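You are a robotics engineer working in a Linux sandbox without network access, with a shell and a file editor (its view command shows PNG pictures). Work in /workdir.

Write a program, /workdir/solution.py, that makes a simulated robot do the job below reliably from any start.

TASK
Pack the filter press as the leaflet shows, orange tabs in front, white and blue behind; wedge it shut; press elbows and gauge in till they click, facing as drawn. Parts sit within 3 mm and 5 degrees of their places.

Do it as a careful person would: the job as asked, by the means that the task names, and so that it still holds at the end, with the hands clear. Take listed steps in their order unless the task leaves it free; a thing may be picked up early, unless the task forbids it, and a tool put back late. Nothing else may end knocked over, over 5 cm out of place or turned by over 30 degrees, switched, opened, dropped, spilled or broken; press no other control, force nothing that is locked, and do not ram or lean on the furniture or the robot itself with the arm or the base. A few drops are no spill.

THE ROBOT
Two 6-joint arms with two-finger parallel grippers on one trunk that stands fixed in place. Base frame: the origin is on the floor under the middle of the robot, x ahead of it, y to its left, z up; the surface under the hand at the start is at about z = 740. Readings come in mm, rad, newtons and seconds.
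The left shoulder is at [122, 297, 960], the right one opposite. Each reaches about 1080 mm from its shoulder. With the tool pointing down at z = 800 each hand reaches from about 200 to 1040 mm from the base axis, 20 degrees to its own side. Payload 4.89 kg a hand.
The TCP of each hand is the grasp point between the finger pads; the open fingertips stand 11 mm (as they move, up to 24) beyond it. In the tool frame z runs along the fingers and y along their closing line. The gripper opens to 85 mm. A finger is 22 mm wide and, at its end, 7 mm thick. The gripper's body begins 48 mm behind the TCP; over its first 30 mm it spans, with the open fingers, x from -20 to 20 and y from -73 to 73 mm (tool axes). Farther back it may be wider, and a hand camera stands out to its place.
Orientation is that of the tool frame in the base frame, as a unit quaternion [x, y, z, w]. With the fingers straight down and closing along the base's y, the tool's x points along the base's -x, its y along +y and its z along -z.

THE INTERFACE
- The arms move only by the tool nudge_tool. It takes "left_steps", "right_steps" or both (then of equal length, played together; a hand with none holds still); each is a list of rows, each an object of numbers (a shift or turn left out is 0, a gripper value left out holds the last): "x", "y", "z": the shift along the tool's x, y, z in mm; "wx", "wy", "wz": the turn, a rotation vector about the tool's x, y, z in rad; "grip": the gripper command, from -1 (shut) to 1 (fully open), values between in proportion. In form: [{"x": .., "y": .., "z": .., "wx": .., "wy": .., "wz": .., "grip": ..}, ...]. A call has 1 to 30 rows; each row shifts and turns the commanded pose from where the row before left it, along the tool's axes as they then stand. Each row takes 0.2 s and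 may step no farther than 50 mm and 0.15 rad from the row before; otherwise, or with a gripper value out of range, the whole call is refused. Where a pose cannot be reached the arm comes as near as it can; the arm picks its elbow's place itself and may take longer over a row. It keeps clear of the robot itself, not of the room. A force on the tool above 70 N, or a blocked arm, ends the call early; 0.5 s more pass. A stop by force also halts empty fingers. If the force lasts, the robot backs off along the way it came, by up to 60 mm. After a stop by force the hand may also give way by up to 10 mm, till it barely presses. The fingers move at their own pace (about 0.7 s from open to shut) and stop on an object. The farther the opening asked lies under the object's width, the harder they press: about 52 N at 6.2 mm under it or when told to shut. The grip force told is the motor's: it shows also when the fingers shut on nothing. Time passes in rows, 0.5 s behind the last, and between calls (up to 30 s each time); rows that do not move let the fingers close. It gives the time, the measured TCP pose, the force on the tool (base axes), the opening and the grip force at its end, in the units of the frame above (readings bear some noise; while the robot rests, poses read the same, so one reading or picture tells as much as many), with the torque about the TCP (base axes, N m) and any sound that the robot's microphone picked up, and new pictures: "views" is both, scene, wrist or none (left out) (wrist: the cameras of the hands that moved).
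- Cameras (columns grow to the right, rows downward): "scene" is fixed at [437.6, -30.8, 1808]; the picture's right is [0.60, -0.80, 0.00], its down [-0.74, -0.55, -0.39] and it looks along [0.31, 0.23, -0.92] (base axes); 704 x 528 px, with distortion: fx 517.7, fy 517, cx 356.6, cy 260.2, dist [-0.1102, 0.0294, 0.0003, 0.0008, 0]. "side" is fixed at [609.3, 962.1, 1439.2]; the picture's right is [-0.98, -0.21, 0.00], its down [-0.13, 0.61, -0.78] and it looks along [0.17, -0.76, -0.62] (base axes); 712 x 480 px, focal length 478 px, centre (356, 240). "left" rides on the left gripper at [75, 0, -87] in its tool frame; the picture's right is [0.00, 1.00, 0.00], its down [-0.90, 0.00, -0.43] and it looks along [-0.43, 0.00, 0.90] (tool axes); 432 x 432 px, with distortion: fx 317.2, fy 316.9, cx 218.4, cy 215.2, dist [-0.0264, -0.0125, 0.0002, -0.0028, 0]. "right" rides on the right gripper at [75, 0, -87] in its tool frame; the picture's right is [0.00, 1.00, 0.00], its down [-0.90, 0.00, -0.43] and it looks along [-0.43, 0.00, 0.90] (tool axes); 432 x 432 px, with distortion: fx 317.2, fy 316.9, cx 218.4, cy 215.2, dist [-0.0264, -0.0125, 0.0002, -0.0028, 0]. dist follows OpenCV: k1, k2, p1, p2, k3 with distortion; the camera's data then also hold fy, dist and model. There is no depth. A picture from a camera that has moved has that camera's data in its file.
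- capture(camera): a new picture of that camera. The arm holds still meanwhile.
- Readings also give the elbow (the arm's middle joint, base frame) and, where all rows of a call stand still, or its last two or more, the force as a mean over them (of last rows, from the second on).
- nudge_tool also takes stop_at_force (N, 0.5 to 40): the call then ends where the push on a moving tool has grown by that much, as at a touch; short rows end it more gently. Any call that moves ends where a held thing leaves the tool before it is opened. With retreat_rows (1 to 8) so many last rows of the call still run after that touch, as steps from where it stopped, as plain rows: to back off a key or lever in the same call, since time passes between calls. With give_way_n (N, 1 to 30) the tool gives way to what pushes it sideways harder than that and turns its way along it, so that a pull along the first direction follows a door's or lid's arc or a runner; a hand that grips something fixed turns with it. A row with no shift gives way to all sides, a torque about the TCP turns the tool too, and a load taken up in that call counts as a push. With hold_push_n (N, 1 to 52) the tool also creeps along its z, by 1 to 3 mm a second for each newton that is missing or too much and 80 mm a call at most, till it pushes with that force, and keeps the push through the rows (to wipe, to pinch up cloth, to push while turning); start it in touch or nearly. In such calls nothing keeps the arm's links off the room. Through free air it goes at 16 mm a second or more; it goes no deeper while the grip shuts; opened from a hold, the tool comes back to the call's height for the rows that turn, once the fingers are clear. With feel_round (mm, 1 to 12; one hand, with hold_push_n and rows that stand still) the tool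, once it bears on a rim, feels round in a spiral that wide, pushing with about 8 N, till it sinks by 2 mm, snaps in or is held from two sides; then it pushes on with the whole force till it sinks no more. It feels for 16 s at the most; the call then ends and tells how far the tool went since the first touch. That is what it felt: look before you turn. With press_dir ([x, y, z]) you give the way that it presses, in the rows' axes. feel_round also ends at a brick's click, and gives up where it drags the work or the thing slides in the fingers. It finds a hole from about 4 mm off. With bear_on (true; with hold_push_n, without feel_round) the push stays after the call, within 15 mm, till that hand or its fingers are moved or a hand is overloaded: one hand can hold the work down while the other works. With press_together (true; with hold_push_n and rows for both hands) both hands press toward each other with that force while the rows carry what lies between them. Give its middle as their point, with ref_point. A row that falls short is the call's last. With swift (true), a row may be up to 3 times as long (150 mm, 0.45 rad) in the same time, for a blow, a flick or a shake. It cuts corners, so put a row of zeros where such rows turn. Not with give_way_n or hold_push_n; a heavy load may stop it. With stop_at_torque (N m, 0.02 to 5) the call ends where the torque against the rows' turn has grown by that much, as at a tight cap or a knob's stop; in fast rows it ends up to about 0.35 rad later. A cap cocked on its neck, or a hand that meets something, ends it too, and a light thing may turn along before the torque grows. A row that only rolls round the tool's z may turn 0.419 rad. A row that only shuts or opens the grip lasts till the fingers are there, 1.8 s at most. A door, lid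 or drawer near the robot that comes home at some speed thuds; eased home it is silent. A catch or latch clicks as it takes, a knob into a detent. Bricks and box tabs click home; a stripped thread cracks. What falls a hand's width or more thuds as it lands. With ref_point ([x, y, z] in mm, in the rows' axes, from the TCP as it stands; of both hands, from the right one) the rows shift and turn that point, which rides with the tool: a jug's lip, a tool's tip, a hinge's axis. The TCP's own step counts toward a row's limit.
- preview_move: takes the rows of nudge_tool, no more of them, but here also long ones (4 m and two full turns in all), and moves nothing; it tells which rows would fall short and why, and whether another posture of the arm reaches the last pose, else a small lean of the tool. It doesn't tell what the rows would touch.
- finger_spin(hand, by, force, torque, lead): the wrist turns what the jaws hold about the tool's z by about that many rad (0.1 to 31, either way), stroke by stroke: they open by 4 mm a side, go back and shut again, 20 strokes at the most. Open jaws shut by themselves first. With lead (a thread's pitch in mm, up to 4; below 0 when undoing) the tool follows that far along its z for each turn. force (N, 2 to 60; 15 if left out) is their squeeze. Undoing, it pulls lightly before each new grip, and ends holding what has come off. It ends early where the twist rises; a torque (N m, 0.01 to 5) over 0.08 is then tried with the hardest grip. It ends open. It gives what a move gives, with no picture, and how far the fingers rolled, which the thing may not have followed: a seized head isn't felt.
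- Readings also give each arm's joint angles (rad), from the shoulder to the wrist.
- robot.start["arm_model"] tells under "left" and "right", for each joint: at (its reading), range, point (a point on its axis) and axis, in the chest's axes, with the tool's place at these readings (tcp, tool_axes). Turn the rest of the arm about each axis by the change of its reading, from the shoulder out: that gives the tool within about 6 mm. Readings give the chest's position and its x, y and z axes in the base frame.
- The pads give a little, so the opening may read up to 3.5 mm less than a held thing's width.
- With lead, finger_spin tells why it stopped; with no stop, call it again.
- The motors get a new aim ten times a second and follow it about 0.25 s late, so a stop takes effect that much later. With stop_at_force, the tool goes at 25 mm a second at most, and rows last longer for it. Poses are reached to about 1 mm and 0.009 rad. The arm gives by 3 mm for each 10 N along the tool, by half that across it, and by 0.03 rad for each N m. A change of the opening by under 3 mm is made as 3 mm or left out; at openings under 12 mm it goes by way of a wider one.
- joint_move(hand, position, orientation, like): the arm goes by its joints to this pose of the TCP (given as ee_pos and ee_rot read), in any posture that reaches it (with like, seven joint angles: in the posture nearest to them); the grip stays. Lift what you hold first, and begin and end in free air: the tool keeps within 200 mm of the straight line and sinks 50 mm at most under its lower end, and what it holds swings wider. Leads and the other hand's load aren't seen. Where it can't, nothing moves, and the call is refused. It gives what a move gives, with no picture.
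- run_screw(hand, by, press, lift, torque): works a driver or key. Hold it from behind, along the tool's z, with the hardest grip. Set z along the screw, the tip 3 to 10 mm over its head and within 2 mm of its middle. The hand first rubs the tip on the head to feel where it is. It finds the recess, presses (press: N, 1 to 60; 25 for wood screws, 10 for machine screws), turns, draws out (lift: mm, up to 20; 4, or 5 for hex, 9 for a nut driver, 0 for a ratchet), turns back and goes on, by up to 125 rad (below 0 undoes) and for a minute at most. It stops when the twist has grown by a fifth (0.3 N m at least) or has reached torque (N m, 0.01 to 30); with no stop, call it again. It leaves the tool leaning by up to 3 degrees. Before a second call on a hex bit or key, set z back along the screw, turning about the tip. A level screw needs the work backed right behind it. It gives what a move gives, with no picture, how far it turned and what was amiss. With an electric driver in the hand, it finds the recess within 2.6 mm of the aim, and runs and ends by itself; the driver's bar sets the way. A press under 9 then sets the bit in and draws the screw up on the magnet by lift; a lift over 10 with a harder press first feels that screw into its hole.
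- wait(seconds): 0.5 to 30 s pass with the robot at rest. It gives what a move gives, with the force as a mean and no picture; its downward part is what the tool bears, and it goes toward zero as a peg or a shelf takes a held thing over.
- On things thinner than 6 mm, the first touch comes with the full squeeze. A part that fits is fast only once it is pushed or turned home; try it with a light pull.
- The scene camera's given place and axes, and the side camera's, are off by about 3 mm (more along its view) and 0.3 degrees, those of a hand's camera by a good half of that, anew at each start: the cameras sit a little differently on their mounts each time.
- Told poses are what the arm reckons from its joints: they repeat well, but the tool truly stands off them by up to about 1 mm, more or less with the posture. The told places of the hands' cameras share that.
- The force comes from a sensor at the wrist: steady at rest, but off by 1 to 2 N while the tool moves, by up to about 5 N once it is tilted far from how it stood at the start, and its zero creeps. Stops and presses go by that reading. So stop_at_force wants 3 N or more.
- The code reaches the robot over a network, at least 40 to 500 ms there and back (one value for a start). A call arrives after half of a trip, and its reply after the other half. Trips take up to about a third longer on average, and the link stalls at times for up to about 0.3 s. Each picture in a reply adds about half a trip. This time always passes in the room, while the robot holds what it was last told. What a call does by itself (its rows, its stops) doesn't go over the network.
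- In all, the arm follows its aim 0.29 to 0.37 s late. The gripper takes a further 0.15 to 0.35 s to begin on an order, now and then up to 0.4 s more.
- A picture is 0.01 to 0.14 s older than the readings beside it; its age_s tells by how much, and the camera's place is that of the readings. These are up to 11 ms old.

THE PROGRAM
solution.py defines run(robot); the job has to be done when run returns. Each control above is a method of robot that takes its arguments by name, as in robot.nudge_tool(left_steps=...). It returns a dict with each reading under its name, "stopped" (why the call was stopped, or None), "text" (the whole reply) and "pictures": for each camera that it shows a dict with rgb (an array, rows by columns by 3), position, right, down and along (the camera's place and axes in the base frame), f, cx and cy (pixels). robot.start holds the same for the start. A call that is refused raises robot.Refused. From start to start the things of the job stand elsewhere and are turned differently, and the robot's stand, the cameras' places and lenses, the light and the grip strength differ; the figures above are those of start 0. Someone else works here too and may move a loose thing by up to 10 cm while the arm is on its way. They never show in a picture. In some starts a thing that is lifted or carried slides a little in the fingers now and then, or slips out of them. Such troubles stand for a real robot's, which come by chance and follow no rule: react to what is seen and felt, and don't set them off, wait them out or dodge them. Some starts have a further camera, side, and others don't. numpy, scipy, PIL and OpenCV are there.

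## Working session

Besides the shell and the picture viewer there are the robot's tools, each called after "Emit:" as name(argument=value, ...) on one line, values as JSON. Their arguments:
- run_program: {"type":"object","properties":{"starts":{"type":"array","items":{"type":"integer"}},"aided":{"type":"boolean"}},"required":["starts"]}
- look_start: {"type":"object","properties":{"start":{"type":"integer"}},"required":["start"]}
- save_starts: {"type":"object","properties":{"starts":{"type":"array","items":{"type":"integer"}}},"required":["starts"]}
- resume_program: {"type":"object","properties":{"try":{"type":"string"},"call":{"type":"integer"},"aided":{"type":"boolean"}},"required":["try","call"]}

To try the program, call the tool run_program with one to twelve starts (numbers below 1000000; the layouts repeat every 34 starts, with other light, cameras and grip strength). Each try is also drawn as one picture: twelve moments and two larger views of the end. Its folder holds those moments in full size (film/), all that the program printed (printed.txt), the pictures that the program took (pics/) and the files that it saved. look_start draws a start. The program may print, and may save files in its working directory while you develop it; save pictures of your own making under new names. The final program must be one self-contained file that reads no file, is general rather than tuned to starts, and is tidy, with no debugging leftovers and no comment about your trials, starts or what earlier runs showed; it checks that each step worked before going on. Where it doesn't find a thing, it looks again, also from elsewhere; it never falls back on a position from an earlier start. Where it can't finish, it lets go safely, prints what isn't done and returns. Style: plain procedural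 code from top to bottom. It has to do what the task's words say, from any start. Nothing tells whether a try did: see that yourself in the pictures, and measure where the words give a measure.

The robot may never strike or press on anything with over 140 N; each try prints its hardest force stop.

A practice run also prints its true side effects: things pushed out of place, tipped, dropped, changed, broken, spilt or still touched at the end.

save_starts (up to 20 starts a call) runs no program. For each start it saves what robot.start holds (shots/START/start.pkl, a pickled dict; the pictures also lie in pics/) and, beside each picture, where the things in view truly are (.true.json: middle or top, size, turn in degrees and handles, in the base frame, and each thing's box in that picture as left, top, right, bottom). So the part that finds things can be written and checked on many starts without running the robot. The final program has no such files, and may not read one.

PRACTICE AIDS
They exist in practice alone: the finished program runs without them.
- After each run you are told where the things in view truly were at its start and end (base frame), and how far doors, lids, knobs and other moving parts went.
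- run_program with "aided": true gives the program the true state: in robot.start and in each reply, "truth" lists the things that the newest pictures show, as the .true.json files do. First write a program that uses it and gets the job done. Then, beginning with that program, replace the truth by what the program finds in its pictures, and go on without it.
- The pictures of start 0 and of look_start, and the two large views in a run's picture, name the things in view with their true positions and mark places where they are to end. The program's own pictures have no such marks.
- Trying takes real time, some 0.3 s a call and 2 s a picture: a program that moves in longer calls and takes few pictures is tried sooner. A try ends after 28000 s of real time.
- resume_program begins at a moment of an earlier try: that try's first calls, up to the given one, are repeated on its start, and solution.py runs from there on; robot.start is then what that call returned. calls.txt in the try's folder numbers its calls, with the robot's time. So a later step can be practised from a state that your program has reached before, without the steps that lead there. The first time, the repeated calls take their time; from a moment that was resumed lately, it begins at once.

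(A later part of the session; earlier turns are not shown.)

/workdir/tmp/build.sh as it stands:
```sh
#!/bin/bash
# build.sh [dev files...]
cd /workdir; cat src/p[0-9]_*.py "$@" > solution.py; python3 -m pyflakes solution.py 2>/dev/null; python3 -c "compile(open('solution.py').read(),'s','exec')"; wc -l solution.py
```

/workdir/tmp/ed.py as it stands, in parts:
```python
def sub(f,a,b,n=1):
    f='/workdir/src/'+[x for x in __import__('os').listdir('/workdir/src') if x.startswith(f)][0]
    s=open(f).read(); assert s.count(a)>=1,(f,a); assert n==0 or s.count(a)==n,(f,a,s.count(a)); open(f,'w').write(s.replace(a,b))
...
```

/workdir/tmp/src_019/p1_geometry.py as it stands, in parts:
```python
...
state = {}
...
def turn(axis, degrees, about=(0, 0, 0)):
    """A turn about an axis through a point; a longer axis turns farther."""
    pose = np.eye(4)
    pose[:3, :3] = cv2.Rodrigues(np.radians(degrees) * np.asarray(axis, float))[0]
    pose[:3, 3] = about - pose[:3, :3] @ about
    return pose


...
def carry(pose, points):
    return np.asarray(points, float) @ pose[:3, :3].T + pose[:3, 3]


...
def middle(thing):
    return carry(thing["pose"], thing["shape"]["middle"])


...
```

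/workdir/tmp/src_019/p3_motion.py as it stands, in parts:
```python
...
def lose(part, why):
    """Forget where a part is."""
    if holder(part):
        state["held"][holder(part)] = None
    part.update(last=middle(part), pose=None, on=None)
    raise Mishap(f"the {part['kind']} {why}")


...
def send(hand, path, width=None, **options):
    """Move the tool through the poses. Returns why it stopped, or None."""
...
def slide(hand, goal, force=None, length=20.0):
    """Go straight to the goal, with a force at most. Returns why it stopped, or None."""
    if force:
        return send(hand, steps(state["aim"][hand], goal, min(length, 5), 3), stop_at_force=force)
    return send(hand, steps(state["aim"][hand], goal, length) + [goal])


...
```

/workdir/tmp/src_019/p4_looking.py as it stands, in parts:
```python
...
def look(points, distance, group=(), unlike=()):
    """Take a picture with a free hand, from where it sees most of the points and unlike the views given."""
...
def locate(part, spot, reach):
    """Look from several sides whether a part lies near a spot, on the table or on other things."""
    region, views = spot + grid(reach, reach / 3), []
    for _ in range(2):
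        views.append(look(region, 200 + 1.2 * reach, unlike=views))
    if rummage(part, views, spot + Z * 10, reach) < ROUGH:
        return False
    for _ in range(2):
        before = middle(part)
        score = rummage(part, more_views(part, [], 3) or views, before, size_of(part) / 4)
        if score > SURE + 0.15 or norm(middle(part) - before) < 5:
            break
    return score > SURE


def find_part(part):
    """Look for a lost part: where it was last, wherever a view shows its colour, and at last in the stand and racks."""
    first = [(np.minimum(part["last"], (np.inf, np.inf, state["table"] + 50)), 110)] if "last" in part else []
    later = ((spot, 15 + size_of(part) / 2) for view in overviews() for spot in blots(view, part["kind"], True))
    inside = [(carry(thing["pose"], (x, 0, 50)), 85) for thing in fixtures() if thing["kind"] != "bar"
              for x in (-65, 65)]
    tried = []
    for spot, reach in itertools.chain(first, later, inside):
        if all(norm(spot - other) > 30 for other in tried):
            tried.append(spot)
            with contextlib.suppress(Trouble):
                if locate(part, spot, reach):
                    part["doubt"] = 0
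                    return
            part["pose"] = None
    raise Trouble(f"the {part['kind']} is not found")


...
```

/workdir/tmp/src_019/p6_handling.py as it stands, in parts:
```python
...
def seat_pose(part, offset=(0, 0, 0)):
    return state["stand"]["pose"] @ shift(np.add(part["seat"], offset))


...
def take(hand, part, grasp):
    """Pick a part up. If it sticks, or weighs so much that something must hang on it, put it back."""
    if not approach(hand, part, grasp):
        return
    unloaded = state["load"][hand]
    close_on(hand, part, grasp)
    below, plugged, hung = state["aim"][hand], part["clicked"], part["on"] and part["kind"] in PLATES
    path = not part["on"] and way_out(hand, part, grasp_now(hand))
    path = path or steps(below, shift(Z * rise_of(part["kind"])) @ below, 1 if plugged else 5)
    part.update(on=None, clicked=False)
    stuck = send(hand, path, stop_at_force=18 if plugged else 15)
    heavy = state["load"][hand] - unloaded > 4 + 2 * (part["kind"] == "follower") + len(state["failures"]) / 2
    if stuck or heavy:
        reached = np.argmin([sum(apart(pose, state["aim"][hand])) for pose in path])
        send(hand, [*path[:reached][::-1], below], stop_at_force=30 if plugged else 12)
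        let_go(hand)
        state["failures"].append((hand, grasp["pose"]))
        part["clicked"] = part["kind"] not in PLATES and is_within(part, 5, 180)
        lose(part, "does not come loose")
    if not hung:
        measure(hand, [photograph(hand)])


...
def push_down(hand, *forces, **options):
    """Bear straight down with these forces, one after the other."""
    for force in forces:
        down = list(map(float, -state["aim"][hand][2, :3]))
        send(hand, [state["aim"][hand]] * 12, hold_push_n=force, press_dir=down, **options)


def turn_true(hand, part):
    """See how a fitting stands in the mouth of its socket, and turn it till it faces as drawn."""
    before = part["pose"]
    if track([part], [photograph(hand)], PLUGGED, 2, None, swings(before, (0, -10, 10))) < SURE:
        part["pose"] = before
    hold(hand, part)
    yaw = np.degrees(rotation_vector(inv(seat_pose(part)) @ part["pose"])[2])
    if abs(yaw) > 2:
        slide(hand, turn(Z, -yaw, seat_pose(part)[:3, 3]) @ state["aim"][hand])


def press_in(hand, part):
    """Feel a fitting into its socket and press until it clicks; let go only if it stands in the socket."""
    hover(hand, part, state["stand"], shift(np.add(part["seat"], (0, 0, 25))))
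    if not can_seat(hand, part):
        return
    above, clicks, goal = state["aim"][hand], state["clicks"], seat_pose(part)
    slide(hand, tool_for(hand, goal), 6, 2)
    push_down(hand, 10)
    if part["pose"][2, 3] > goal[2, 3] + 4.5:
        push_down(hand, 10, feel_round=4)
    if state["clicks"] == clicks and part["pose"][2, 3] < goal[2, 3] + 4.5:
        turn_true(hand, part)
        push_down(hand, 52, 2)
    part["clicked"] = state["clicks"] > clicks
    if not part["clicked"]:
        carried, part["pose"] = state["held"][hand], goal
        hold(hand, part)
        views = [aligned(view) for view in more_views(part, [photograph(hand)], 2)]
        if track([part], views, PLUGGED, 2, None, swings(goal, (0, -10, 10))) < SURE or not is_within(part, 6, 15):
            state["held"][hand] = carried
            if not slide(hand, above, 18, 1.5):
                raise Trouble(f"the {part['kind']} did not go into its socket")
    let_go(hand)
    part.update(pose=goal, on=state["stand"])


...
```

```bash
cd /workdir; cat src/p1_geometry.py; cat tmp/dev_log.py | head -80
```

```text
"""Pack the filter press, wedge it shut, and press in its elbows and its gauge.

Lengths are in mm, angles in degrees unless they are joint angles. Poses are 4 x 4 matrices.
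A thing is a dict with a kind, a shape and a pose; a shape is a set of coloured convex solids.
The shapes serve for finding things in pictures and for keeping the hands clear of them.
"""
import contextlib
import functools
import itertools

import cv2
import numpy as np
from numpy.linalg import inv, norm
from scipy.spatial import ConvexHull
from scipy.spatial.distance import cdist
from scipy.spatial.transform import Rotation

TABLE = 740.0
HANDS = ("left", "right")
OTHER = {"left": "right", "right": "left"}
X, Y, Z = np.eye(3)

# The leaflet: what goes where in the stand's frame (x from head to tail, y from front to back).
PACK = ["white plate", "orange frame", "blue plate", "orange frame"] * 2 + ["white plate", "orange frame", "blue plate"]
HEAD_FACE = -85.0
SEATS = [(kind, (HEAD_FACE + 7 + 14 * i, 0, 0)) for i, kind in enumerate(PACK)]
SEATS += [("follower", (78, 0, 0)), ("wedge", (98.5, 0, 0))]
SEATS += [("red elbow", (-137, -26, 71)), ("blue elbow", (-137, 26, 71)), ("gauge", (-97, 0, 106))]

# Colour, thickness and the tab's place of all that hangs on the rails.
PLATES = {"white plate": ("pale", 14, 20), "blue plate": ("blue", 14, 20), "orange frame": ("orange", 14, -20),
          "follower": ("green", 18, 0), "wedge": ("yellow", 22, 0)}
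RACKS = {"frame rack": ["orange frame"] * 5 + ["follower"],
         "plate rack": ["white plate", "blue plate"] * 3 + ["wedge"]}
RACK_PITCH = 38.0
ARM_RADIUS = 62.0
# How far the back of a gripper keeps from things: as a rule, and where a part cannot be reached otherwise.
WIDE_BERTH, CLOSE_BERTH = 8.0, 1.5

state = {}
world = []


class Trouble(Exception):
    """A step did not work."""


class NoWay(Trouble):
    """An arm cannot get to where it is wanted."""


class Mishap(Trouble):
    """Things may no longer be where they were thought to be."""


# ---------------------------------------------------------------- poses

def shift(offset):
    pose = np.eye(4)
    pose[:3, 3] = offset
    return pose


BACK = shift((0, 0, -65))


def turn(axis, degrees, about=(0, 0, 0)):
    """A turn about an axis through a point; a longer axis turns farther."""
    pose = np.eye(4)
    pose[:3, :3] = cv2.Rodrigues(np.radians(degrees) * np.asarray(axis, float))[0]
    pose[:3, 3] = about - pose[:3, :3] @ about
    return pose


def unit(vector):
    return vector / (norm(vector, axis=-1, keepdims=True) + 1e-12)


def ranked(options):
    """Tuples in the order of their first item, a cost."""
    return sorted(options, key=lambda option: option[0])


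def pointing(z, y, position):
    """The pose with these z and y axes."""
    pose = shift(position)
    pose[:3, :3] = np.column_stack([np.cross(y, z), y, z])
    return pose


def carry(pose, points):
    return np.asarray(points, float) @ pose[:3, :3].T + pose[:3, 3]


def rotation_vector(pose):
    return Rotation.from_matrix(pose[..., :3, :3]).as_rotvec()


def apart(a, b, point=(0, 0, 0)):
    """Distance (at a point of the thing) and angle between two poses."""
    return norm(carry(a, point) - carry(b, point)), np.degrees(norm(rotation_vector(inv(a) @ b)))


def steps(start, goal, length=20.0, angle=6.0):
    """Poses along the straight way from start to goal, without the start."""
    distance, degrees = apart(start, goal)
    count = int(max(1, np.ceil(distance / length), np.ceil(degrees / angle)))
    axis = unit(rotation_vector(inv(start) @ goal))
    return [shift((goal - start)[:3, 3] * part) @ start @ turn(axis, degrees * part)
            for part in np.arange(1, count + 1) / count]


# ---------------------------------------------------------------- shapes

# How the materials look when the table has its usual colour: redness, yellowness and their spread.
TINTS = {"wood": (0.115, 0.245, 0.045), "orange": (0.31, 0.44, 0.09), "red": (0.56, 0.06, 0.13),
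         "blue": (-0.30, -0.30, 0.12), "green": (-0.19, 0.11, 0.065), "yellow": (0.08, 0.62, 0.10),
         "neutral": (-0.01, 0.01, 0.045)}
# Each colour is made of tints, each between a darkest and a brightest value.
COLOURS = {name: [(name, 0, 999)] for name in ("wood", "orange", "red", "blue", "yellow")}
COLOURS.update({"green": [("green", 0, 150)], "grey": [("neutral", 55, 205), ("green", 100, 205)],
                "white": [("neutral", 130, 999)], "pale": [("neutral", 75, 999)], "black": [("neutral", 0, 110)],
                "plain": []})
COLOURS.update({"brass": COLOURS["yellow"] + COLOURS["orange"], "frame rack": COLOURS["orange"] + COLOURS["green"],
                "plate rack": [("neutral", 170, 999)] + COLOURS["blue"] + COLOURS["yellow"]})
CHANNELS = list(COLOURS)


def prism(colour, corners, low, high, axis=2, smooth=False):
    """A convex outline in the two axes that follow the given one, drawn out along that axis."""
    corners = np.asarray(corners, float)
    return CHANNELS.index(colour), corners[ConvexHull(corners).vertices], low, high, axis, smooth


def box(colour, xs, ys, zs):
    return prism(colour, list(itertools.product(xs, ys)), *zs)


def circle(centre, radius, count):
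    angles = (np.arange(count) + 0.5) * 2 * np.pi / count
    return centre + radius * np.column_stack([np.cos(angles), np.sin(angles)])


def cylinder(colour, centre, radius, low, high, axis=2):
    return prism(colour, circle(centre, radius, 24), low, high, axis, True)


def spread(low, high, spacing):
    count = max(1, round((high - low) / spacing))
    return low + (high - low) * (np.arange(count) + 0.5) / count


def sample_solid(solid, spacing):
    """Planes, edge samples (point, tangent, both normals) and skin samples (point, normal) of a solid."""
    _, corners, low, high, axis, smooth = solid
    sides = np.roll(corners, -1, axis=0) - corners
    along = np.column_stack([unit(sides), np.zeros(len(sides))])
    normals = np.cross(along, Z)
    edges, sharp, skin = [], [], []
    for i, corner in enumerate(corners):
        spots = corner + np.outer(spread(0, norm(sides[i]), spacing), along[i, :2])
        rim = [[(*spot, z), along[i], normals[i], cap] for spot in spots for z, cap in ((low, -Z), (high, Z))]
        upright = [[(*corner, z), Z, normals[i], normals[i - 1]] for z in spread(low, high, spacing)]
        edges += rim + upright
        sharp += [True] * len(rim) + [not smooth] * len(upright)
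        if not smooth or i % 2 == 0:
            skin += [[(*spot, z), normals[i]] for spot in spots for z in spread(low, high, spacing)]
    offsets = (normals[:, :2] * corners).sum(1)
    for spot in itertools.product(*(spread(a, b, spacing) for a, b in zip(corners.min(0), corners.max(0)))):
        if (normals[:, :2] @ spot < offsets).all():
            skin += [[(*spot, low), -Z], [(*spot, high), Z]]
    planes = np.column_stack([np.roll([*normals, -Z, Z], axis + 1, axis=1), -np.r_[offsets, -low, high]])
    points = [(*corner, z) for corner in corners for z in (low, high)]
    edges, skin, points = (np.roll(rows, axis + 1, axis=-1) for rows in (edges, skin, points))
    return planes, edges, np.array(sharp), skin, points


def make_shape(solids, spacing):
    """The planes of some solids, and samples of those edges and faces that no other of the solids covers."""
    planes, edges, sharp, skin, corners = zip(*(sample_solid(solid, spacing) for solid in solids))
    edge_colour, skin_colour = (np.repeat([solid[0] for solid in solids], [len(rows) for rows in samples])
                                for samples in (edges, skin))
    shape = dict(planes=np.vstack(planes), first=np.cumsum([0] + [len(rows) for rows in planes[:-1]]),
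                 colours=np.array([solid[0] for solid in solids]))
    edges, sharp, skin, corners = (np.concatenate(rows) for rows in (edges, sharp, skin, corners))
    above, aside = edges[:, 0] + 0.02 * (edges[:, 2] + edges[:, 3]), 0.3 * (edges[:, 2] - edges[:, 3])
    real = (depth(shape, above + aside) > 0) & (depth(shape, above - aside) > 0)
    bare = depth(shape, skin[:, 0] + 0.3 * skin[:, 1]) > 0
    shape.update(edges=edges[real], sharp=sharp[real], edge_colour=edge_colour[real], skin=skin[bare],
                 skin_colour=skin_colour[bare], low=corners.min(0), high=corners.max(0),
                 hull=np.vstack([corners, edges[real & sharp, 0]]), middle=(corners.min(0) + corners.max(0)) / 2)
    return shape


def depth(shape, points):
    """How far the points lie outside a shape, at least."""
    return np.maximum.reduceat(points @ shape["planes"][:, :3].T + shape["planes"][:, 3], shape["first"], 1).min(1)


def plate_solids(kind):
    colour, thickness, tab = PLATES[kind]
    faces = (-thickness / 2, thickness / 2)
    solids = [box(colour, faces, (-52, 52), (85.5, 95)), box(colour, faces, (tab - 9, tab + 9), (95, 119))]
    if kind == "wedge":
        return solids + [prism(colour, [(85.5, -11), (85.5, 11), (72, -11), (72, 11), (26, -3), (26, 3)], -35, 35, 1)]
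    foot = [(-35, 35), (35, 35), (-28, 25), (28, 25)]
    if kind == "orange frame":
        posts = [box(colour, faces, ys, (35, 85.5)) for ys in ((-35, -25), (25, 35))]
        return solids + [prism(colour, foot, *faces, 0), *posts]
    return solids + [prism(colour, foot + [(-35, 85.5), (35, 85.5)], *faces, 0)]


def rack_solids(kind):
    end = len(RACKS[kind]) * RACK_PITCH / 2
    solids = [box("grey", (-end, end), (-50, 50), (0, 6))]
    for side in (-1, 1):
        solids += [box("grey", (side * end, side * (end + 7)), (-50, 50), (0, 85)),
                   box("grey", (-end, end), (side * 38, side * 48), (70, 85))]
    return solids


def rack_slots(kind):
    return (np.arange(len(RACKS[kind])) - (len(RACKS[kind]) - 1) / 2) * RACK_PITCH


@functools.cache
def shape_of(kind):
    if kind in PLATES:
        return make_shape(plate_solids(kind), 5)
    if kind in RACKS:
        return make_shape(rack_solids(kind), 9)
    if kind.startswith("full "):
        lugs = [box(kind[5:], (x - 7, x + 7), (-52, 52), (85.5, 95)) for x in rack_slots(kind[5:])]
        return make_shape(rack_solids(kind[5:]) + lugs, 9)
    if kind.endswith("elbow"):
        colour = kind.split()[0]
        return make_shape([cylinder(colour, (0, 0), 8.4, 0, 26.7), cylinder(colour, (0, 0), 4.9, -8.6, 0),
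                           cylinder(colour, (0, 19), 4.2, -29.7, -6, 0)], 2.5)
    if kind == "gauge":
        return make_shape([cylinder("black", (35, 0), 21.7, -8, 8, 1), cylinder("white", (35, 0), 19, -8.4, -8, 1),
                           cylinder("brass", (0, 0), 3.5, 8.2, 14),
                           cylinder("brass", (0, 0), 8.5, 0, 8.2), cylinder("brass", (0, 0), 4.9, -8.6, 0)], 3)
    if kind == "stand":
        return make_shape([
            box("green", (-155, 155), (-57.5, 57.5), (0, 14.5)), box("green", (-109, -85), (-50, 50), (14.5, 96)),
            box("green", (110, 130), (-50, 50), (14.5, 95)), box("green", (-152, -109), (-41.5, 41.5), (14.5, 61)),
            box("plain", (-85, 110), (-48, -38), (70.5, 85.4)), box("plain", (-85, 110), (38, 48), (70.5, 85.4)),
            box("plain", (-85, 110), (-44, 44), (14.5, 17)), cylinder("brass", (-97, 0), 9, 96, 106),
            cylinder("red", (-137, -26), 9, 61, 71), cylinder("blue", (-137, 26), 9, 61, 71)], 7)
    if kind == "pad edges":
        return make_shape([box("plain", xs, np.multiply(ys, side), zs) for side in (-1, 1) for xs, ys, zs in (
            ((10.9, 11), (44.2, 49.3), (-26.3, 7.8)), ((-11, -10.9), (42.8, 42.9), (-24, 4)))], 1.5)
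    if kind == "bar":
        return make_shape([box("grey", (-93, 93), (-22, 22), (0, 17.5))], 7)
    return make_shape([prism("white", [(0, 0), (148.5, 257.2), (150.5, 256.2), (2, -1)], -210, 210, 0)], 20)


def new_thing(kind, pose=None):
    """A thing may sit on another one, be meant for a seat, have clicked into it, and be due to come out again."""
    return dict(kind=kind, shape=shape_of(kind), pose=pose, on=None, seat=None, clicked=False, tries=0, redo=False)


def middle(thing):
    return carry(thing["pose"], thing["shape"]["middle"])


def size_of(thing):
    return norm(thing["shape"]["high"] - thing["shape"]["low"])


def others(*things):
    """All located things but these."""
    return [thing for thing in world if thing["pose"] is not None and not any(thing is one for one in things)]


def fingertip(width):
    """How far the fingertips stand beyond the TCP."""
    return np.sqrt(57.5 ** 2 - (width / 2 - 5.7) ** 2) - 33.4


@functools.cache
def gripper_shape(width):
    """The fingers, their links, the wrist and the camera at this opening, in the tool's frame."""
    tip, inner = fingertip(width), width / 2
    swing = np.arcsin(37 / 57.5) - np.arcsin((inner - 5.7) / 57.5)
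    knuckle = np.array([inner + 7.5, tip - 44.5])
    heel = knuckle + (18, -6.5)
    crank = np.array([30.6 + 31.7 * np.cos(swing - 0.12), -85 + 31.7 * np.sin(swing - 0.12)])
    fingers = []
    solids = [prism("black", [(-20, -48), (20, -48), (-43, -85), (43, -85), (-43, -98), (43, -98)], -18, 18, 0),
              prism("black", circle((0, 0), 42, 10), -220, -96), box("black", (-56, -30), (-21, 21), (-120, -79)),
              prism("black", [(-85, 91), (-98, 64), (-119, 74), (-106, 101), (-125, 38), (-112, 38)], -22, 22, 1)]
    for side in ((-1, 1), (1, 1)):
        def link(*joints):
            return np.vstack([circle(joint, 6.5, 8) for joint in joints]) * side
        back = [(inner + 7, tip - 5), (inner + 12, tip - 9), (inner + 15, tip - 40), (inner + 7, tip - 40)]
        pad = [(z, x * sign) for z, x in ((tip - 37.5, 11), (tip - 3, 11), (tip, 8)) for sign in (-1, 1)]
        fingers += [prism("black", pad, *sorted((side[0] * inner, side[0] * (inner + 6.8))), 1),
                    prism("black", np.multiply(back, side), -8, 8, 0)]
        solids += [prism("black", link(knuckle + (2, 8), heel), -8, 8, 0),
                   prism("black", link(knuckle, (14, -80)), -18, 18, 0),
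                   prism("black", link(heel, crank), -12, 12, 0),
                   prism("black", link(crank, (30.6, -85)), -12, 12, 0)]
    shape = make_shape(fingers + solids, 20)
    shape["hull"] = np.unique(np.vstack([shape["hull"], make_shape(fingers, 6)["hull"]]).round(1), axis=0)
    return shape


def gripper(pose, width):
    return dict(kind="gripper", shape=gripper_shape(round(min(max(width, 0), 85))), pose=pose)




# ---- development logging (not part of the final program)
import pickle as _pk, time as _tm, traceback as _tb
_D = dict(call=0, depth=0, views={}, n=0, truth={})
_F = open("log.txt", "w")
def _log(*a):
    print(f"[{_D['call']:3d} {_D.get('t', 0):5.0f}s {_tm.process_time():4.0f}c]" + " " * _D["depth"], *a, file=_F, flush=True)
def _r(v, n=1): return np.round(np.asarray(v, float), n).tolist()
def _p(T): return None if T is None else f"{_r(T[:3,3])} yaw {np.degrees(np.arctan2(T[1,0],T[0,0])):.1f} z {_r(T[:3,2],2)}"
def _s(a):
    if isinstance(a, dict): return a.get("kind") or (f"grasp(w{a['width']} o{a['opening']} c{a['cost']:.1f})" if "opening" in a else f"v{a.get('id')}")
    if isinstance(a, np.ndarray): return _p(a) if a.shape == (4, 4) else (_r(a) if a.size < 5 else "pts")
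    if hasattr(a, "__next__"): return "gen"
    if isinstance(a, (list, tuple)): return "[" + ",".join(str(_s(x)) for x in a[:3]) + "]"
    return round(a, 2) if isinstance(a, float) else a
class _Robot:
    def __init__(self, r): self.r, self.start, self.Refused = r, r.start, r.Refused
    def _t(self, rep):
        _D["t"] = rep.get("t", _D.get("t", 0))
        if rep.get("truth"): _D["truth"][_D["call"]] = rep["truth"]
    def capture(self, **k):
        rep = self.r.capture(**k); _D["call"] += 1; self._t(rep); return rep
    def nudge_tool(self, **k):
        rep = self.r.nudge_tool(**k); _D["call"] += 1; self._t(rep); h = "left" if "left_steps" in k else "right"
        extra = [l for l in rep["text"].split("\n") if not l.startswith(("stops so far", "left_", "right_", "chest", "t:", "left joints", "right joints", "truth"))]
        _log(" >", h, len(k[h + "_steps"]), {a: b for a, b in k.items() if not a.endswith(("steps", "dir"))} or "", rep[h + "_ee_pos"], "F", rep[h + "_ft_force"], "w", rep[h + "_width"], *[e[:260] for e in extra])
        return rep
def _snap(tag, group, views, score):
    _D["n"] += 1
    _D.setdefault("fits", []).append(dict(n=_D["n"], tag=tag, score=score, views=[v.get("id") for v in views], group=[next((i for i, t in enumerate(world) if t is g), None) for g in group],
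        world=[(t["kind"], t["pose"]) for t in world]))
    return _D["n"]
def _wrap(name):
    f = globals()[name]
    def g(*a, **k):
        _log(name, *[_s(x) for x in a]); _D["depth"] += 1
        try:
            r = f(*a, **k)
        except Trouble as e:
            _log("!!", e); raise
        finally:
            _D["depth"] -= 1
        if r is not None and name != "look": _log(" =", _s(r))
        return r
    globals()[name] = g
def _wrapfit(name):
    f = globals()[name]
    def g(x, views, *a, **k):
        grp = x if isinstance(x, list) else [x]; before = grp[0]["pose"]; r = f(x, views, *a, **k); P = grp[0]["pose"]
        d = "" if before is None or P is None else f"moved {_r(inv(before)[:3,:3] @ (carry(P, grp[0]['shape']['middle']) - carry(before, grp[0]['shape']['middle'])))} {_r(np.degrees(rotation_vector(inv(before) @ P)))}"
        _log(f"#{_snap(name, grp, views, r)}", name, grp[0]["kind"], _s(views), _s(r), d, "->", _p(P)); return r
    globals()[name] = g
_photograph, _run = photograph, run
def photograph(camera):
    v = _photograph(camera)
    if "id" in v: return v
    v["id"] = _D["call"]
    _D["views"][v["id"]] = dict({k: v[k] for k in ("pose", "focal", "centre", "dist", "size", "slack")}, camera=camera, gain=np.median(state["gains"][camera], axis=0) if state["gains"][camera] else np.ones(3),
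        tools=dict(state["tool"]), widths=dict(state["width"]))
    _log("photo", camera); return v
for _n in "way_out tight_pick turn_true inspect find take regrasp hand_over put_down hang press_in install check adjust look lower close_on pick_to_seat pick_to_rest find_part locate take_stock final_check".split():
    if _n in globals(): _wrap(_n)
for _n in "track seek unpack_rack rummage".split():
    if _n in globals(): _wrapfit(_n)
_agreement = agreement
def agreement(group, views):
    r = _agreement(group, views)
    if _tb.extract_stack(limit=2)[0].name == "inspect": _log(f"#{_snap('inspect', group, views, r)}", "agreement", group[0]["kind"], _s(views), _s(r), _p(group[0]["pose"]))
    return r
import io as _io, zlib as _zl
class _Pk(_pk.Pickler):
    def persistent_id(self, o):
        return next((t["kind"] for t in world if t["shape"] is o), None) if isinstance(o, dict) else None
def _save():
    st = {k: v for k, v in state.items() if k not in ("robot", "reply", "views")}
    st["lens"] = {h: {k: v for k, v in l.items() if k not in ("colours", "lab")} for h, l in st["lens"].items()}
    b = _io.BytesIO(); _Pk(b).dump((st, world, _D.get("seat"))); _D.setdefault("saves", {})[_D["call"]] = _zl.compress(b.getvalue())
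_advance, _find_part, _install, _check, _aligned = advance, find_part, install, check, aligned
def advance(kind, seat):
```

```bash
cd /workdir; cat tmp/ed.py; python3 - <<'E'
exec(open('/workdir/tmp/ed.py').read())
sub('p6','''    stuck = send(hand, path, stop_at_force=18 if plugged else 15)
''','''    stuck = send(hand, path, stop_at_force=18 if plugged else 15)
    if stuck and plugged:  # It may have popped out just as the pull was stopped.
        stuck = slide(hand, path[-1], 6, 1)
''')
sub('p6','''    """See how a fitting stands in the mouth of its socket, and turn it till it faces as drawn."""''',
'''    """See whether an elbow has rolled between the pads on its way into the socket, and turn it back."""''')
sub('p6','''    if abs(yaw) > 2:''','''    if abs(yaw) > 3:''')
sub('p6','''        push_down(hand, 10, feel_round=4)
    if state["clicks"] == clicks and part["pose"][2, 3] < goal[2, 3] + 4.5:
        turn_true(hand, part)
        push_down(hand, 52, 2)
''','''        push_down(hand, 10, feel_round=4)
        if state["clicks"] == clicks and part["kind"].endswith("elbow"):
            turn_true(hand, part)
    if state["clicks"] == clicks and part["pose"][2, 3] < goal[2, 3] + 4.5:
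        push_down(hand, 52, 2)
''')
sub('p3','part.update(last=middle(part), pose=None, on=None)','part.update(last=part["pose"], pose=None, on=None)')
sub('p4','''    first = [(np.minimum(part["last"], (np.inf, np.inf, state["table"] + 50)), 110)] if "last" in part else []
''','''    last = [carry(part["last"], part["shape"]["middle"])] if "last" in part else []
    first = [(np.minimum(spot, (np.inf, np.inf, state["table"] + 50)), 110) for spot in last]
''')
sub('p4','''        views.append(look(region, 200 + 1.2 * reach, unlike=views))
    if rummage''','''        views.append(look(region, 200 + 1.2 * reach, unlike=views))
    part["pose"] = part.get("last")
    if rummage''')
E
tmp/build.sh tmp/dev_log.py; cat tmp/rum.py; sed -n 80,140p tmp/dev_log.py
```

```text
def sub(f,a,b,n=1):
    f='/workdir/src/'+[x for x in __import__('os').listdir('/workdir/src') if x.startswith(f)][0]
    s=open(f).read(); assert s.count(a)>=1,(f,a); assert n==0 or s.count(a)==n,(f,a,s.count(a)); open(f,'w').write(s.replace(a,b))
def put(f,start,end,text):
    """replace from 'start' up to 'end' (None: the end of file)"""
    f='/workdir/src/'+[x for x in __import__('os').listdir('/workdir/src') if x.startswith(f)][0]
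    s=open(f).read(); a=s.index(start); b=len(s) if end is None else s.index(end,a+(start!=end))
    open(f,'w').write(s[:a]+text.strip('\n')+'\n\n\n'+s[b:])
2277 solution.py
# rum.py RUN:START n... : redo logged rummages
exec(open('/workdir/tmp/rv.py').read().split("if __name__")[0])
ims=[]
for a in sys.argv[1:]:
    if ':' in a: load(a);state.update(top=D['top'],table=740.,random=np.random.default_rng(0));continue
    n,*sp=a.split(',')
    f,g,vs=getfit(int(n));part=g[0];spot=np.array(list(map(float,sp[:3]))) if sp else middle(part);reach=float(sp[3]) if len(sp)>3 else 60
    part['pose']=None;t=time.time();s=rummage(part,vs,spot,reach);print(a,part['kind'],round(s,2),middle(part),f'{time.time()-t:.1f}s')
    small=part['kind'] not in PLATES
    for v in vs: ims.append(overlay(v,v['rgb'],g,2 if small else 1,216 if small else None,f"#{n} v{v['id']} {s:.2f}"))
montage(ims,min(4,len(ims)))
def advance(kind, seat):
    _save(); return _advance(kind, seat)
def find_part(part):
    _save(); return _find_part(part)
def install(kind, seat):
    _D["seat"] = seat; _install(kind, seat)
def check(part):
    r = _check(part); e = inv(seat_pose(part)) @ part["pose"]
    _log("   misfit", part["kind"], _r(carry(e, part["shape"]["middle"]) - part["shape"]["middle"]), _r(np.degrees(rotation_vector(e))), part["clicked"])
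    return r
def aligned(view):
    r = _aligned(view); _log("   aligned", _s(view), _r(carry(r["pose"] @ inv(view["pose"]), middle(state["stand"])) - middle(state["stand"])))
    r["id"] = view["id"] % 100000 + 100000 * (1 + sum(k % 100000 == view["id"] % 100000 and k > 99999 for k in _D["views"])); _D["views"][r["id"]] = dict(_D["views"][view["id"]], pose=r["pose"])
    return r
def run(robot):
    try:
        _run(_Robot(robot))
    finally:
        _log("end", {h: round(state["lens"][h]["score"], 2) for h in HANDS})
        _D["top"] = state["top"]
        print(" ".join(f"{t['kind'][0]}{misfit(t)[0]:.1f}/{misfit(t)[1]:.1f}" + "*" * t["tries"] for _, seat in SEATS for t in [part_for(seat)] if t and t["pose"] is not None))
        _pk.dump(_D, open("dev.pkl", "wb"))
```

```bash
cd /workdir; cat > tmp/dev_twist.py <<'E'


_push_down, _twisted = push_down, set()
def push_down(hand, *forces, **options):
    held = state["held"][hand]
    if held and forces[0] == 52 and held[0]["kind"] not in _twisted:
        _twisted.add(held[0]["kind"])
        slide(hand, turn(Z, 9, seat_pose(held[0])[:3, 3]) @ state["aim"][hand])
    return _push_down(hand, *forces, **options)
E
tmp/build.sh tmp/dev_log.py tmp/dev_twist.py
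```

```text
2286 solution.py
```

Emit:
run_program(starts=[126,102,105,108,114])

```text
start 126: the program ran to its end; ended at 3360 s after 1161 calls; force stops 0; side effects: none; picture: runs/020_start126/film.png
truly, at the start (base frame, mm): filter press stand middle [649.0, -31.0, 793.0], turned -90.0 degrees; white filter plate middle [672.0, -391.0, 812.0], turned -116.0 degrees; orange cake frame middle [743.0, 204.0, 812.0], turned -77.0 degrees; blue wash plate middle [655.0, -425.0, 812.0], turned -116.0 degrees; orange cake frame middle [734.0, 241.0, 812.0], turned -77.0 degrees; white filter plate middle [689.0, -357.0, 812.0], turned 64.0 degrees; orange cake frame middle [726.0, 278.0, 812.0], turned 103.0 degrees; blue wash plate middle [705.0, -323.0, 812.0], turned -116.0 degrees; orange cake frame middle [717.0, 315.0, 812.0], turned -77.0 degrees; white filter plate middle [739.0, -254.0, 812.0], turned -116.0 degrees; orange cake frame middle [708.0, 352.0, 812.0], turned -77.0 degrees; blue wash plate middle [722.0, -288.0, 812.0], turned -116.0 degrees; press follower middle [700.0, 389.0, 812.0], turned -77.0 degrees; closing wedge middle [639.0, -459.0, 812.0], turned -116.0 degrees; red feed elbow middle [484.0, 203.0, 747.0], turned 81.0 degrees; blue filtrate elbow middle [522.0, 59.0, 747.0], turned 156.0 degrees
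truly, at the end (base frame, mm): filter press stand middle [647.0, -31.0, 793.0], turned -90.0 degrees; white filter plate middle [648.0, -9.0, 812.0], turned -90.0 degrees; orange cake frame middle [646.0, 33.0, 812.0], turned -90.0 degrees; blue wash plate middle [649.0, -94.0, 812.0], turned -90.0 degrees; orange cake frame middle [647.0, 5.0, 812.0], turned -90.0 degrees; white filter plate middle [647.0, -65.0, 812.0], turned -90.0 degrees; orange cake frame middle [648.0, -79.0, 812.0], turned -90.0 degrees; blue wash plate middle [648.0, -37.0, 812.0], turned -90.0 degrees; orange cake frame middle [647.0, -23.0, 812.0], turned -90.0 degrees; white filter plate middle [648.0, 47.0, 812.0], turned -90.0 degrees; orange cake frame middle [647.0, -51.0, 812.0], turned -90.0 degrees; blue wash plate middle [646.0, 19.0, 812.0], turned -90.0 degrees; press follower middle [648.0, -110.0, 812.0], turned -90.0 degrees; closing wedge middle [647.0, -130.0, 812.0], turned -89.0 degrees; red feed elbow middle [620.0, 117.0, 820.0], turned -89.0 degrees; blue filtrate elbow middle [672.0, 117.0, 820.0], turned -88.0 degrees
Trying again: the red elbow does not come loose.
Trying again: the red elbow does not come loose.
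Trying again: the red elbow does not come loose.
Trying again: the red elbow does not come loose.
Trying again: the red elbow does not come loose.
Trying again: the blue elbow does not come loose.
Trying again: the blue elbow does not come loose.
Trying again: the blue elbow does not come loose.
Trying again: the blue elbow does not come loose.
Trying again: the blue elbow does not come loose.
Trying again: the blue elbow does not come loose.
Trying again: the blue elbow does not come loose.
Trying again: the blue elbow does not come loose.
Trying again: the blue elbow does not come loose.
Trying again: a move was refused: row 1 steps farther than a row can; nothing moved.
Trying again: the gauge does not come loose.
Trying again: the gauge does not come loose.
The press is packed, wedged and fitted.
w0.7/0.6 o1.0/0.4 b1.0/0.4 o0.2/0.7 w0.7/0.4 o0.9/0.4 b0.7/0.5 o0.3/0.3 w0.8/0.4 o0.7/0.2 b0.7/0.5 f1.0/0.8 w1.6/0.3 r0.4/0.1****** b0.1/0.2********** g0.5/0.7***

start 102: the program ran to its end; ended at 2425 s after 826 calls; force stops 0; side effects: none; picture: runs/020_start102/film.png
truly, at the start (base frame, mm): filter press stand middle [650.0, 129.0, 793.0], turned 85.0 degrees; white filter plate middle [855.0, -152.0, 812.0], turned -91.0 degrees; orange cake frame middle [789.0, 396.0, 812.0], turned -92.0 degrees; blue wash plate middle [855.0, -190.0, 812.0], turned -91.0 degrees; orange cake frame middle [790.0, 434.0, 812.0], turned -92.0 degrees; white filter plate middle [856.0, -114.0, 812.0], turned 89.0 degrees; orange cake frame middle [791.0, 472.0, 812.0], turned 88.0 degrees; blue wash plate middle [857.0, -76.0, 812.0], turned -91.0 degrees; orange cake frame middle [793.0, 510.0, 812.0], turned -92.0 degrees; white filter plate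 middle [858.0, 0.0, 812.0], turned -91.0 degrees; orange cake frame middle [794.0, 548.0, 812.0], turned -92.0 degrees; blue wash plate middle [858.0, -38.0, 812.0], turned -91.0 degrees; press follower middle [795.0, 586.0, 812.0], turned -92.0 degrees; closing wedge middle [854.0, -228.0, 812.0], turned -91.0 degrees; red feed elbow middle [895.0, 173.0, 747.0], turned 86.0 degrees; blue filtrate elbow middle [659.0, 549.0, 747.0], turned 77.0 degrees
truly, at the end (base frame, mm): filter press stand middle [651.0, 129.0, 793.0], turned 85.0 degrees; white filter plate middle [649.0, 107.0, 812.0], turned 85.0 degrees; orange cake frame middle [653.0, 149.0, 812.0], turned 85.0 degrees; blue wash plate middle [646.0, 79.0, 812.0], turned 85.0 degrees; orange cake frame middle [650.0, 121.0, 812.0], turned 85.0 degrees; white filter plate middle [643.0, 51.0, 812.0], turned 85.0 degrees; orange cake frame middle [654.0, 177.0, 812.0], turned 85.0 degrees; blue wash plate middle [652.0, 135.0, 812.0], turned 85.0 degrees; orange cake frame middle [648.0, 93.0, 812.0], turned 85.0 degrees; white filter plate middle [654.0, 163.0, 812.0], turned 85.0 degrees; orange cake frame middle [646.0, 65.0, 812.0], turned 85.0 degrees; blue wash plate middle [655.0, 191.0, 812.0], turned 85.0 degrees; press follower middle [657.0, 206.0, 812.0], turned 85.0 degrees; closing wedge middle [659.0, 226.0, 812.0], turned -95.0 degrees; red feed elbow middle [664.0, -21.0, 820.0], turned 86.0 degrees; blue filtrate elbow middle [612.0, -16.0, 820.0], turned 85.0 degrees
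Trying again: the wedge slipped out of the fingers.
Trying again: the blue elbow slipped out of the fingers.
Trying again: the blue elbow does not come loose.
Trying again: the gauge does not come loose.
Trying again: the gauge is not in its seat.
Giving up: the gauge is not found.
Not in place: gauge (part 16).
w1.4/0.4 o0.6/0.4 b0.6/0.2 o0.7/0.7 w0.5/0.3 o0.3/0.3 b0.7/0.3 o1.5/2.9 w0.3/0.2 o0.4/0.4 b0.8/0.9 f0.9/0.5 w0.3/0.1 r0.2/0.9* b0.8/0.4**

start 105: the program ran to its end; ended at 2705 s after 856 calls; force stops 0; side effects: none; picture: runs/020_start105/film.png
truly, at the start (base frame, mm): filter press stand middle [489.0, -20.0, 793.0], turned -90.0 degrees; white filter plate middle [692.0, -399.0, 812.0], turned -98.0 degrees; orange cake frame middle [699.0, 167.0, 812.0], turned -79.0 degrees; blue wash plate middle [687.0, -437.0, 812.0], turned -98.0 degrees; orange cake frame middle [692.0, 205.0, 812.0], turned -79.0 degrees; white filter plate middle [697.0, -361.0, 812.0], turned 82.0 degrees; orange cake frame middle [684.0, 242.0, 812.0], turned 101.0 degrees; blue wash plate middle [702.0, -324.0, 812.0], turned -98.0 degrees; orange cake frame middle [677.0, 279.0, 812.0], turned -79.0 degrees; white filter plate middle [712.0, -248.0, 812.0], turned -98.0 degrees; orange cake frame middle [669.0, 317.0, 812.0], turned -79.0 degrees; blue wash plate middle [707.0, -286.0, 812.0], turned -98.0 degrees; press follower middle [662.0, 354.0, 812.0], turned -79.0 degrees; closing wedge middle [682.0, -474.0, 812.0], turned -98.0 degrees; red feed elbow middle [510.0, 467.0, 747.0], turned 2.0 degrees; blue filtrate elbow middle [644.0, 88.0, 747.0], turned -122.0 degrees
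truly, at the end (base frame, mm): filter press stand middle [488.0, -20.0, 793.0], turned -90.0 degrees; white filter plate middle [488.0, -54.0, 812.0], turned -90.0 degrees; orange cake frame middle [488.0, 44.0, 812.0], turned -90.0 degrees; blue wash plate middle [489.0, -82.0, 812.0], turned -90.0 degrees; orange cake frame middle [488.0, 16.0, 812.0], turned -90.0 degrees; white filter plate middle [488.0, 2.0, 812.0], turned -90.0 degrees; orange cake frame middle [488.0, -68.0, 812.0], turned -90.0 degrees; blue wash plate middle [487.0, -26.0, 812.0], turned -90.0 degrees; orange cake frame middle [488.0, -12.0, 812.0], turned -90.0 degrees; white filter plate middle [489.0, 58.0, 812.0], turned -90.0 degrees; orange cake frame middle [488.0, -40.0, 812.0], turned -90.0 degrees; blue wash plate middle [489.0, 30.0, 812.0], turned -90.0 degrees; press follower middle [489.0, -98.0, 812.0], turned -90.0 degrees; closing wedge middle [489.0, -119.0, 812.0], turned -90.0 degrees; red feed elbow middle [462.0, 128.0, 820.0], turned -88.0 degrees; blue filtrate elbow middle [513.0, 128.0, 820.0], turned -83.0 degrees
Trying again: the red elbow does not come loose.
Trying again: the red elbow does not come loose.
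Trying again: the blue elbow does not come loose.
Trying again: the blue elbow does not come loose.
Trying again: the blue elbow does not come loose.
Trying again: the blue elbow does not come loose.
Trying again: the blue elbow does not come loose.
Trying again: the blue elbow does not come loose.
Trying again: the blue elbow does not come loose.
Trying again: the blue elbow does not come loose.
Trying again: the blue elbow does not come loose.
Trying again: the blue elbow does not come loose.
Trying again: the blue elbow does not come loose.
Giving up: the blue elbow does not get to its place.
Not in place: blue elbow (part 15), gauge (part 16).
w0.7/0.2 o0.5/0.5 b1.0/0.6 o0.5/0.2 w0.7/1.4 o0.9/1.0 b0.7/1.3 o0.7/0.7 w0.2/0.4 o0.4/0.2 b0.4/0.2 f1.9/2.2 w0.8/0.3 r0.2/1.4*** b1.4/7.3************

start 108: the program ran to its end; ended at 1775 s after 689 calls; force stops 0; side effects: none; picture: runs/020_start108/film.png
truly, at the start (base frame, mm): filter press stand middle [589.0, 42.0, 793.0], turned -13.0 degrees; white filter plate middle [561.0, -302.0, 812.0], turned -88.0 degrees; orange cake frame middle [698.0, 188.0, 812.0], turned -80.0 degrees; blue wash plate middle [563.0, -340.0, 812.0], turned -88.0 degrees; orange cake frame middle [692.0, 226.0, 812.0], turned -80.0 degrees; white filter plate middle [560.0, -264.0, 812.0], turned 92.0 degrees; orange cake frame middle [685.0, 263.0, 812.0], turned 100.0 degrees; blue wash plate middle [558.0, -226.0, 812.0], turned -88.0 degrees; orange cake frame middle [679.0, 300.0, 812.0], turned -80.0 degrees; white filter plate middle [555.0, -150.0, 812.0], turned -88.0 degrees; orange cake frame middle [673.0, 338.0, 812.0], turned -80.0 degrees; blue wash plate middle [557.0, -188.0, 812.0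], turned -88.0 degrees; press follower middle [666.0, 375.0, 812.0], turned -80.0 degrees; closing wedge middle [564.0, -378.0, 812.0], turned -88.0 degrees; red feed elbow middle [539.0, 211.0, 747.0], turned 161.0 degrees; blue filtrate elbow middle [429.0, 305.0, 747.0], turned -154.0 degrees
truly, at the end (base frame, mm): filter press stand middle [589.0, 41.0, 793.0], turned -13.0 degrees; white filter plate middle [568.0, 47.0, 812.0], turned -13.0 degrees; orange cake frame middle [526.0, 55.0, 812.0], turned -13.0 degrees; blue wash plate middle [649.0, 27.0, 812.0], turned -13.0 degrees; orange cake frame middle [554.0, 50.0, 812.0], turned -13.0 degrees; white filter plate middle [622.0, 33.0, 812.0], turned -13.0 degrees; orange cake frame middle [636.0, 31.0, 812.0], turned -13.0 degrees; blue wash plate middle [540.0, 53.0, 812.0], turned -13.0 degrees; orange cake frame middle [581.0, 44.0, 812.0], turned -13.0 degrees; white filter plate middle [513.0, 60.0, 812.0], turned -13.0 degrees; orange cake frame middle [608.0, 36.0, 812.0], turned -13.0 degrees; blue wash plate middle [595.0, 40.0, 812.0], turned -13.0 degrees; press follower middle [665.0, 23.0, 812.0], turned -13.0 degrees; closing wedge middle [685.0, 18.0, 812.0], turned -13.0 degrees; red feed elbow middle [439.0, 48.0, 820.0], turned -2.0 degrees; blue filtrate elbow middle [429.0, 305.0, 747.0], turned -154.0 degrees
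Trying again: the red elbow does not come loose.
Trying again: the red elbow does not come loose.
Trying again: the red elbow does not come loose.
Trying again: the red elbow does not come loose.
Trying again: the red elbow does not come loose.
Trying again: the red elbow does not come loose.
Trying again: the red elbow does not come loose.
Trying again: the red elbow does not come loose.
Trying again: the red elbow does not come loose.
Trying again: the red elbow does not come loose.
Trying again: the red elbow does not come loose.
Giving up: the red elbow does not get to its place.
Not in place: red elbow (part 14), blue elbow (part 15), gauge (part 16).
w0.9/0.2 o1.1/1.1 b0.5/1.3 o0.7/0.5 w1.0/0.4 o0.7/0.1 b1.0/0.3 o1.3/0.2 w1.4/0.2 o0.7/0.2 b0.9/0.2 f1.7/0.8 w1.5/0.2 r2.8/10.6************

start 114: the program ran to its end; ended at 1770 s after 667 calls; force stops 0; side effects: none; picture: runs/020_start114/film.png
truly, at the start (base frame, mm): filter press stand middle [691.0, -14.0, 793.0], turned -84.0 degrees; white filter plate middle [623.0, -400.0, 812.0], turned -107.0 degrees; orange cake frame middle [653.0, 224.0, 812.0], turned -89.0 degrees; blue wash plate middle [612.0, -436.0, 812.0], turned -107.0 degrees; orange cake frame middle [653.0, 262.0, 812.0], turned -89.0 degrees; white filter plate middle [635.0, -364.0, 812.0], turned 73.0 degrees; orange cake frame middle [652.0, 300.0, 812.0], turned 91.0 degrees; blue wash plate middle [646.0, -328.0, 812.0], turned -107.0 degrees; orange cake frame middle [651.0, 338.0, 812.0], turned -89.0 degrees; white filter plate middle [669.0, -255.0, 812.0], turned -107.0 degrees; orange cake frame middle [650.0, 376.0, 812.0], turned -89.0 degrees; blue wash plate middle [658.0, -291.0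, 812.0], turned -107.0 degrees; press follower middle [650.0, 414.0, 812.0], turned -89.0 degrees; closing wedge middle [601.0, -473.0, 812.0], turned -107.0 degrees; red feed elbow middle [878.0, 203.0, 747.0], turned 152.0 degrees; blue filtrate elbow middle [516.0, -80.0, 747.0], turned 6.0 degrees
truly, at the end (base frame, mm): filter press stand middle [690.0, -14.0, 793.0], turned -84.0 degrees; white filter plate middle [689.0, 8.0, 812.0], turned -84.0 degrees; orange cake frame middle [684.0, 49.0, 812.0], turned -84.0 degrees; blue wash plate middle [698.0, -76.0, 812.0], turned -84.0 degrees; orange cake frame middle [687.0, 22.0, 812.0], turned -84.0 degrees; white filter plate middle [695.0, -48.0, 812.0], turned -84.0 degrees; orange cake frame middle [690.0, -6.0, 812.0], turned -84.0 degrees; blue wash plate middle [692.0, -20.0, 812.0], turned -84.0 degrees; orange cake frame middle [693.0, -34.0, 812.0], turned -84.0 degrees; white filter plate middle [683.0, 63.0, 812.0], turned -84.0 degrees; orange cake frame middle [697.0, -62.0, 812.0], turned -84.0 degrees; blue wash plate middle [686.0, 35.0, 812.0], turned -84.0 degrees; press follower middle [700.0, -92.0, 812.0], turned -84.0 degrees; closing wedge middle [702.0, -112.0, 812.0], turned -83.0 degrees; red feed elbow middle [646.0, 129.0, 820.0], turned -75.0 degrees; blue filtrate elbow middle [516.0, -80.0, 747.0], turned 6.0 degrees
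Trying again: the red elbow does not come loose.
Trying again: the red elbow does not come loose.
Trying again: the red elbow does not come loose.
Trying again: the red elbow does not come loose.
Trying again: the red elbow does not come loose.
Trying again: the red elbow does not come loose.
Trying again: the red elbow does not come loose.
Trying again: the red elbow does not come loose.
Trying again: the red elbow does not come loose.
Trying again: the red elbow does not come loose.
Giving up: the red elbow does not get to its place.
Not in place: red elbow (part 14), blue elbow (part 15), gauge (part 16).
w0.9/0.2 o1.0/1.3 b0.8/0.6 o1.0/1.9 w0.8/0.3 o0.6/0.8 b0.8/0.4 o0.4/0.2 w0.6/0.5 o0.5/0.4 b0.8/0.4 f1.0/0.8 w0.3/0.7 r1.8/7.8*************
```

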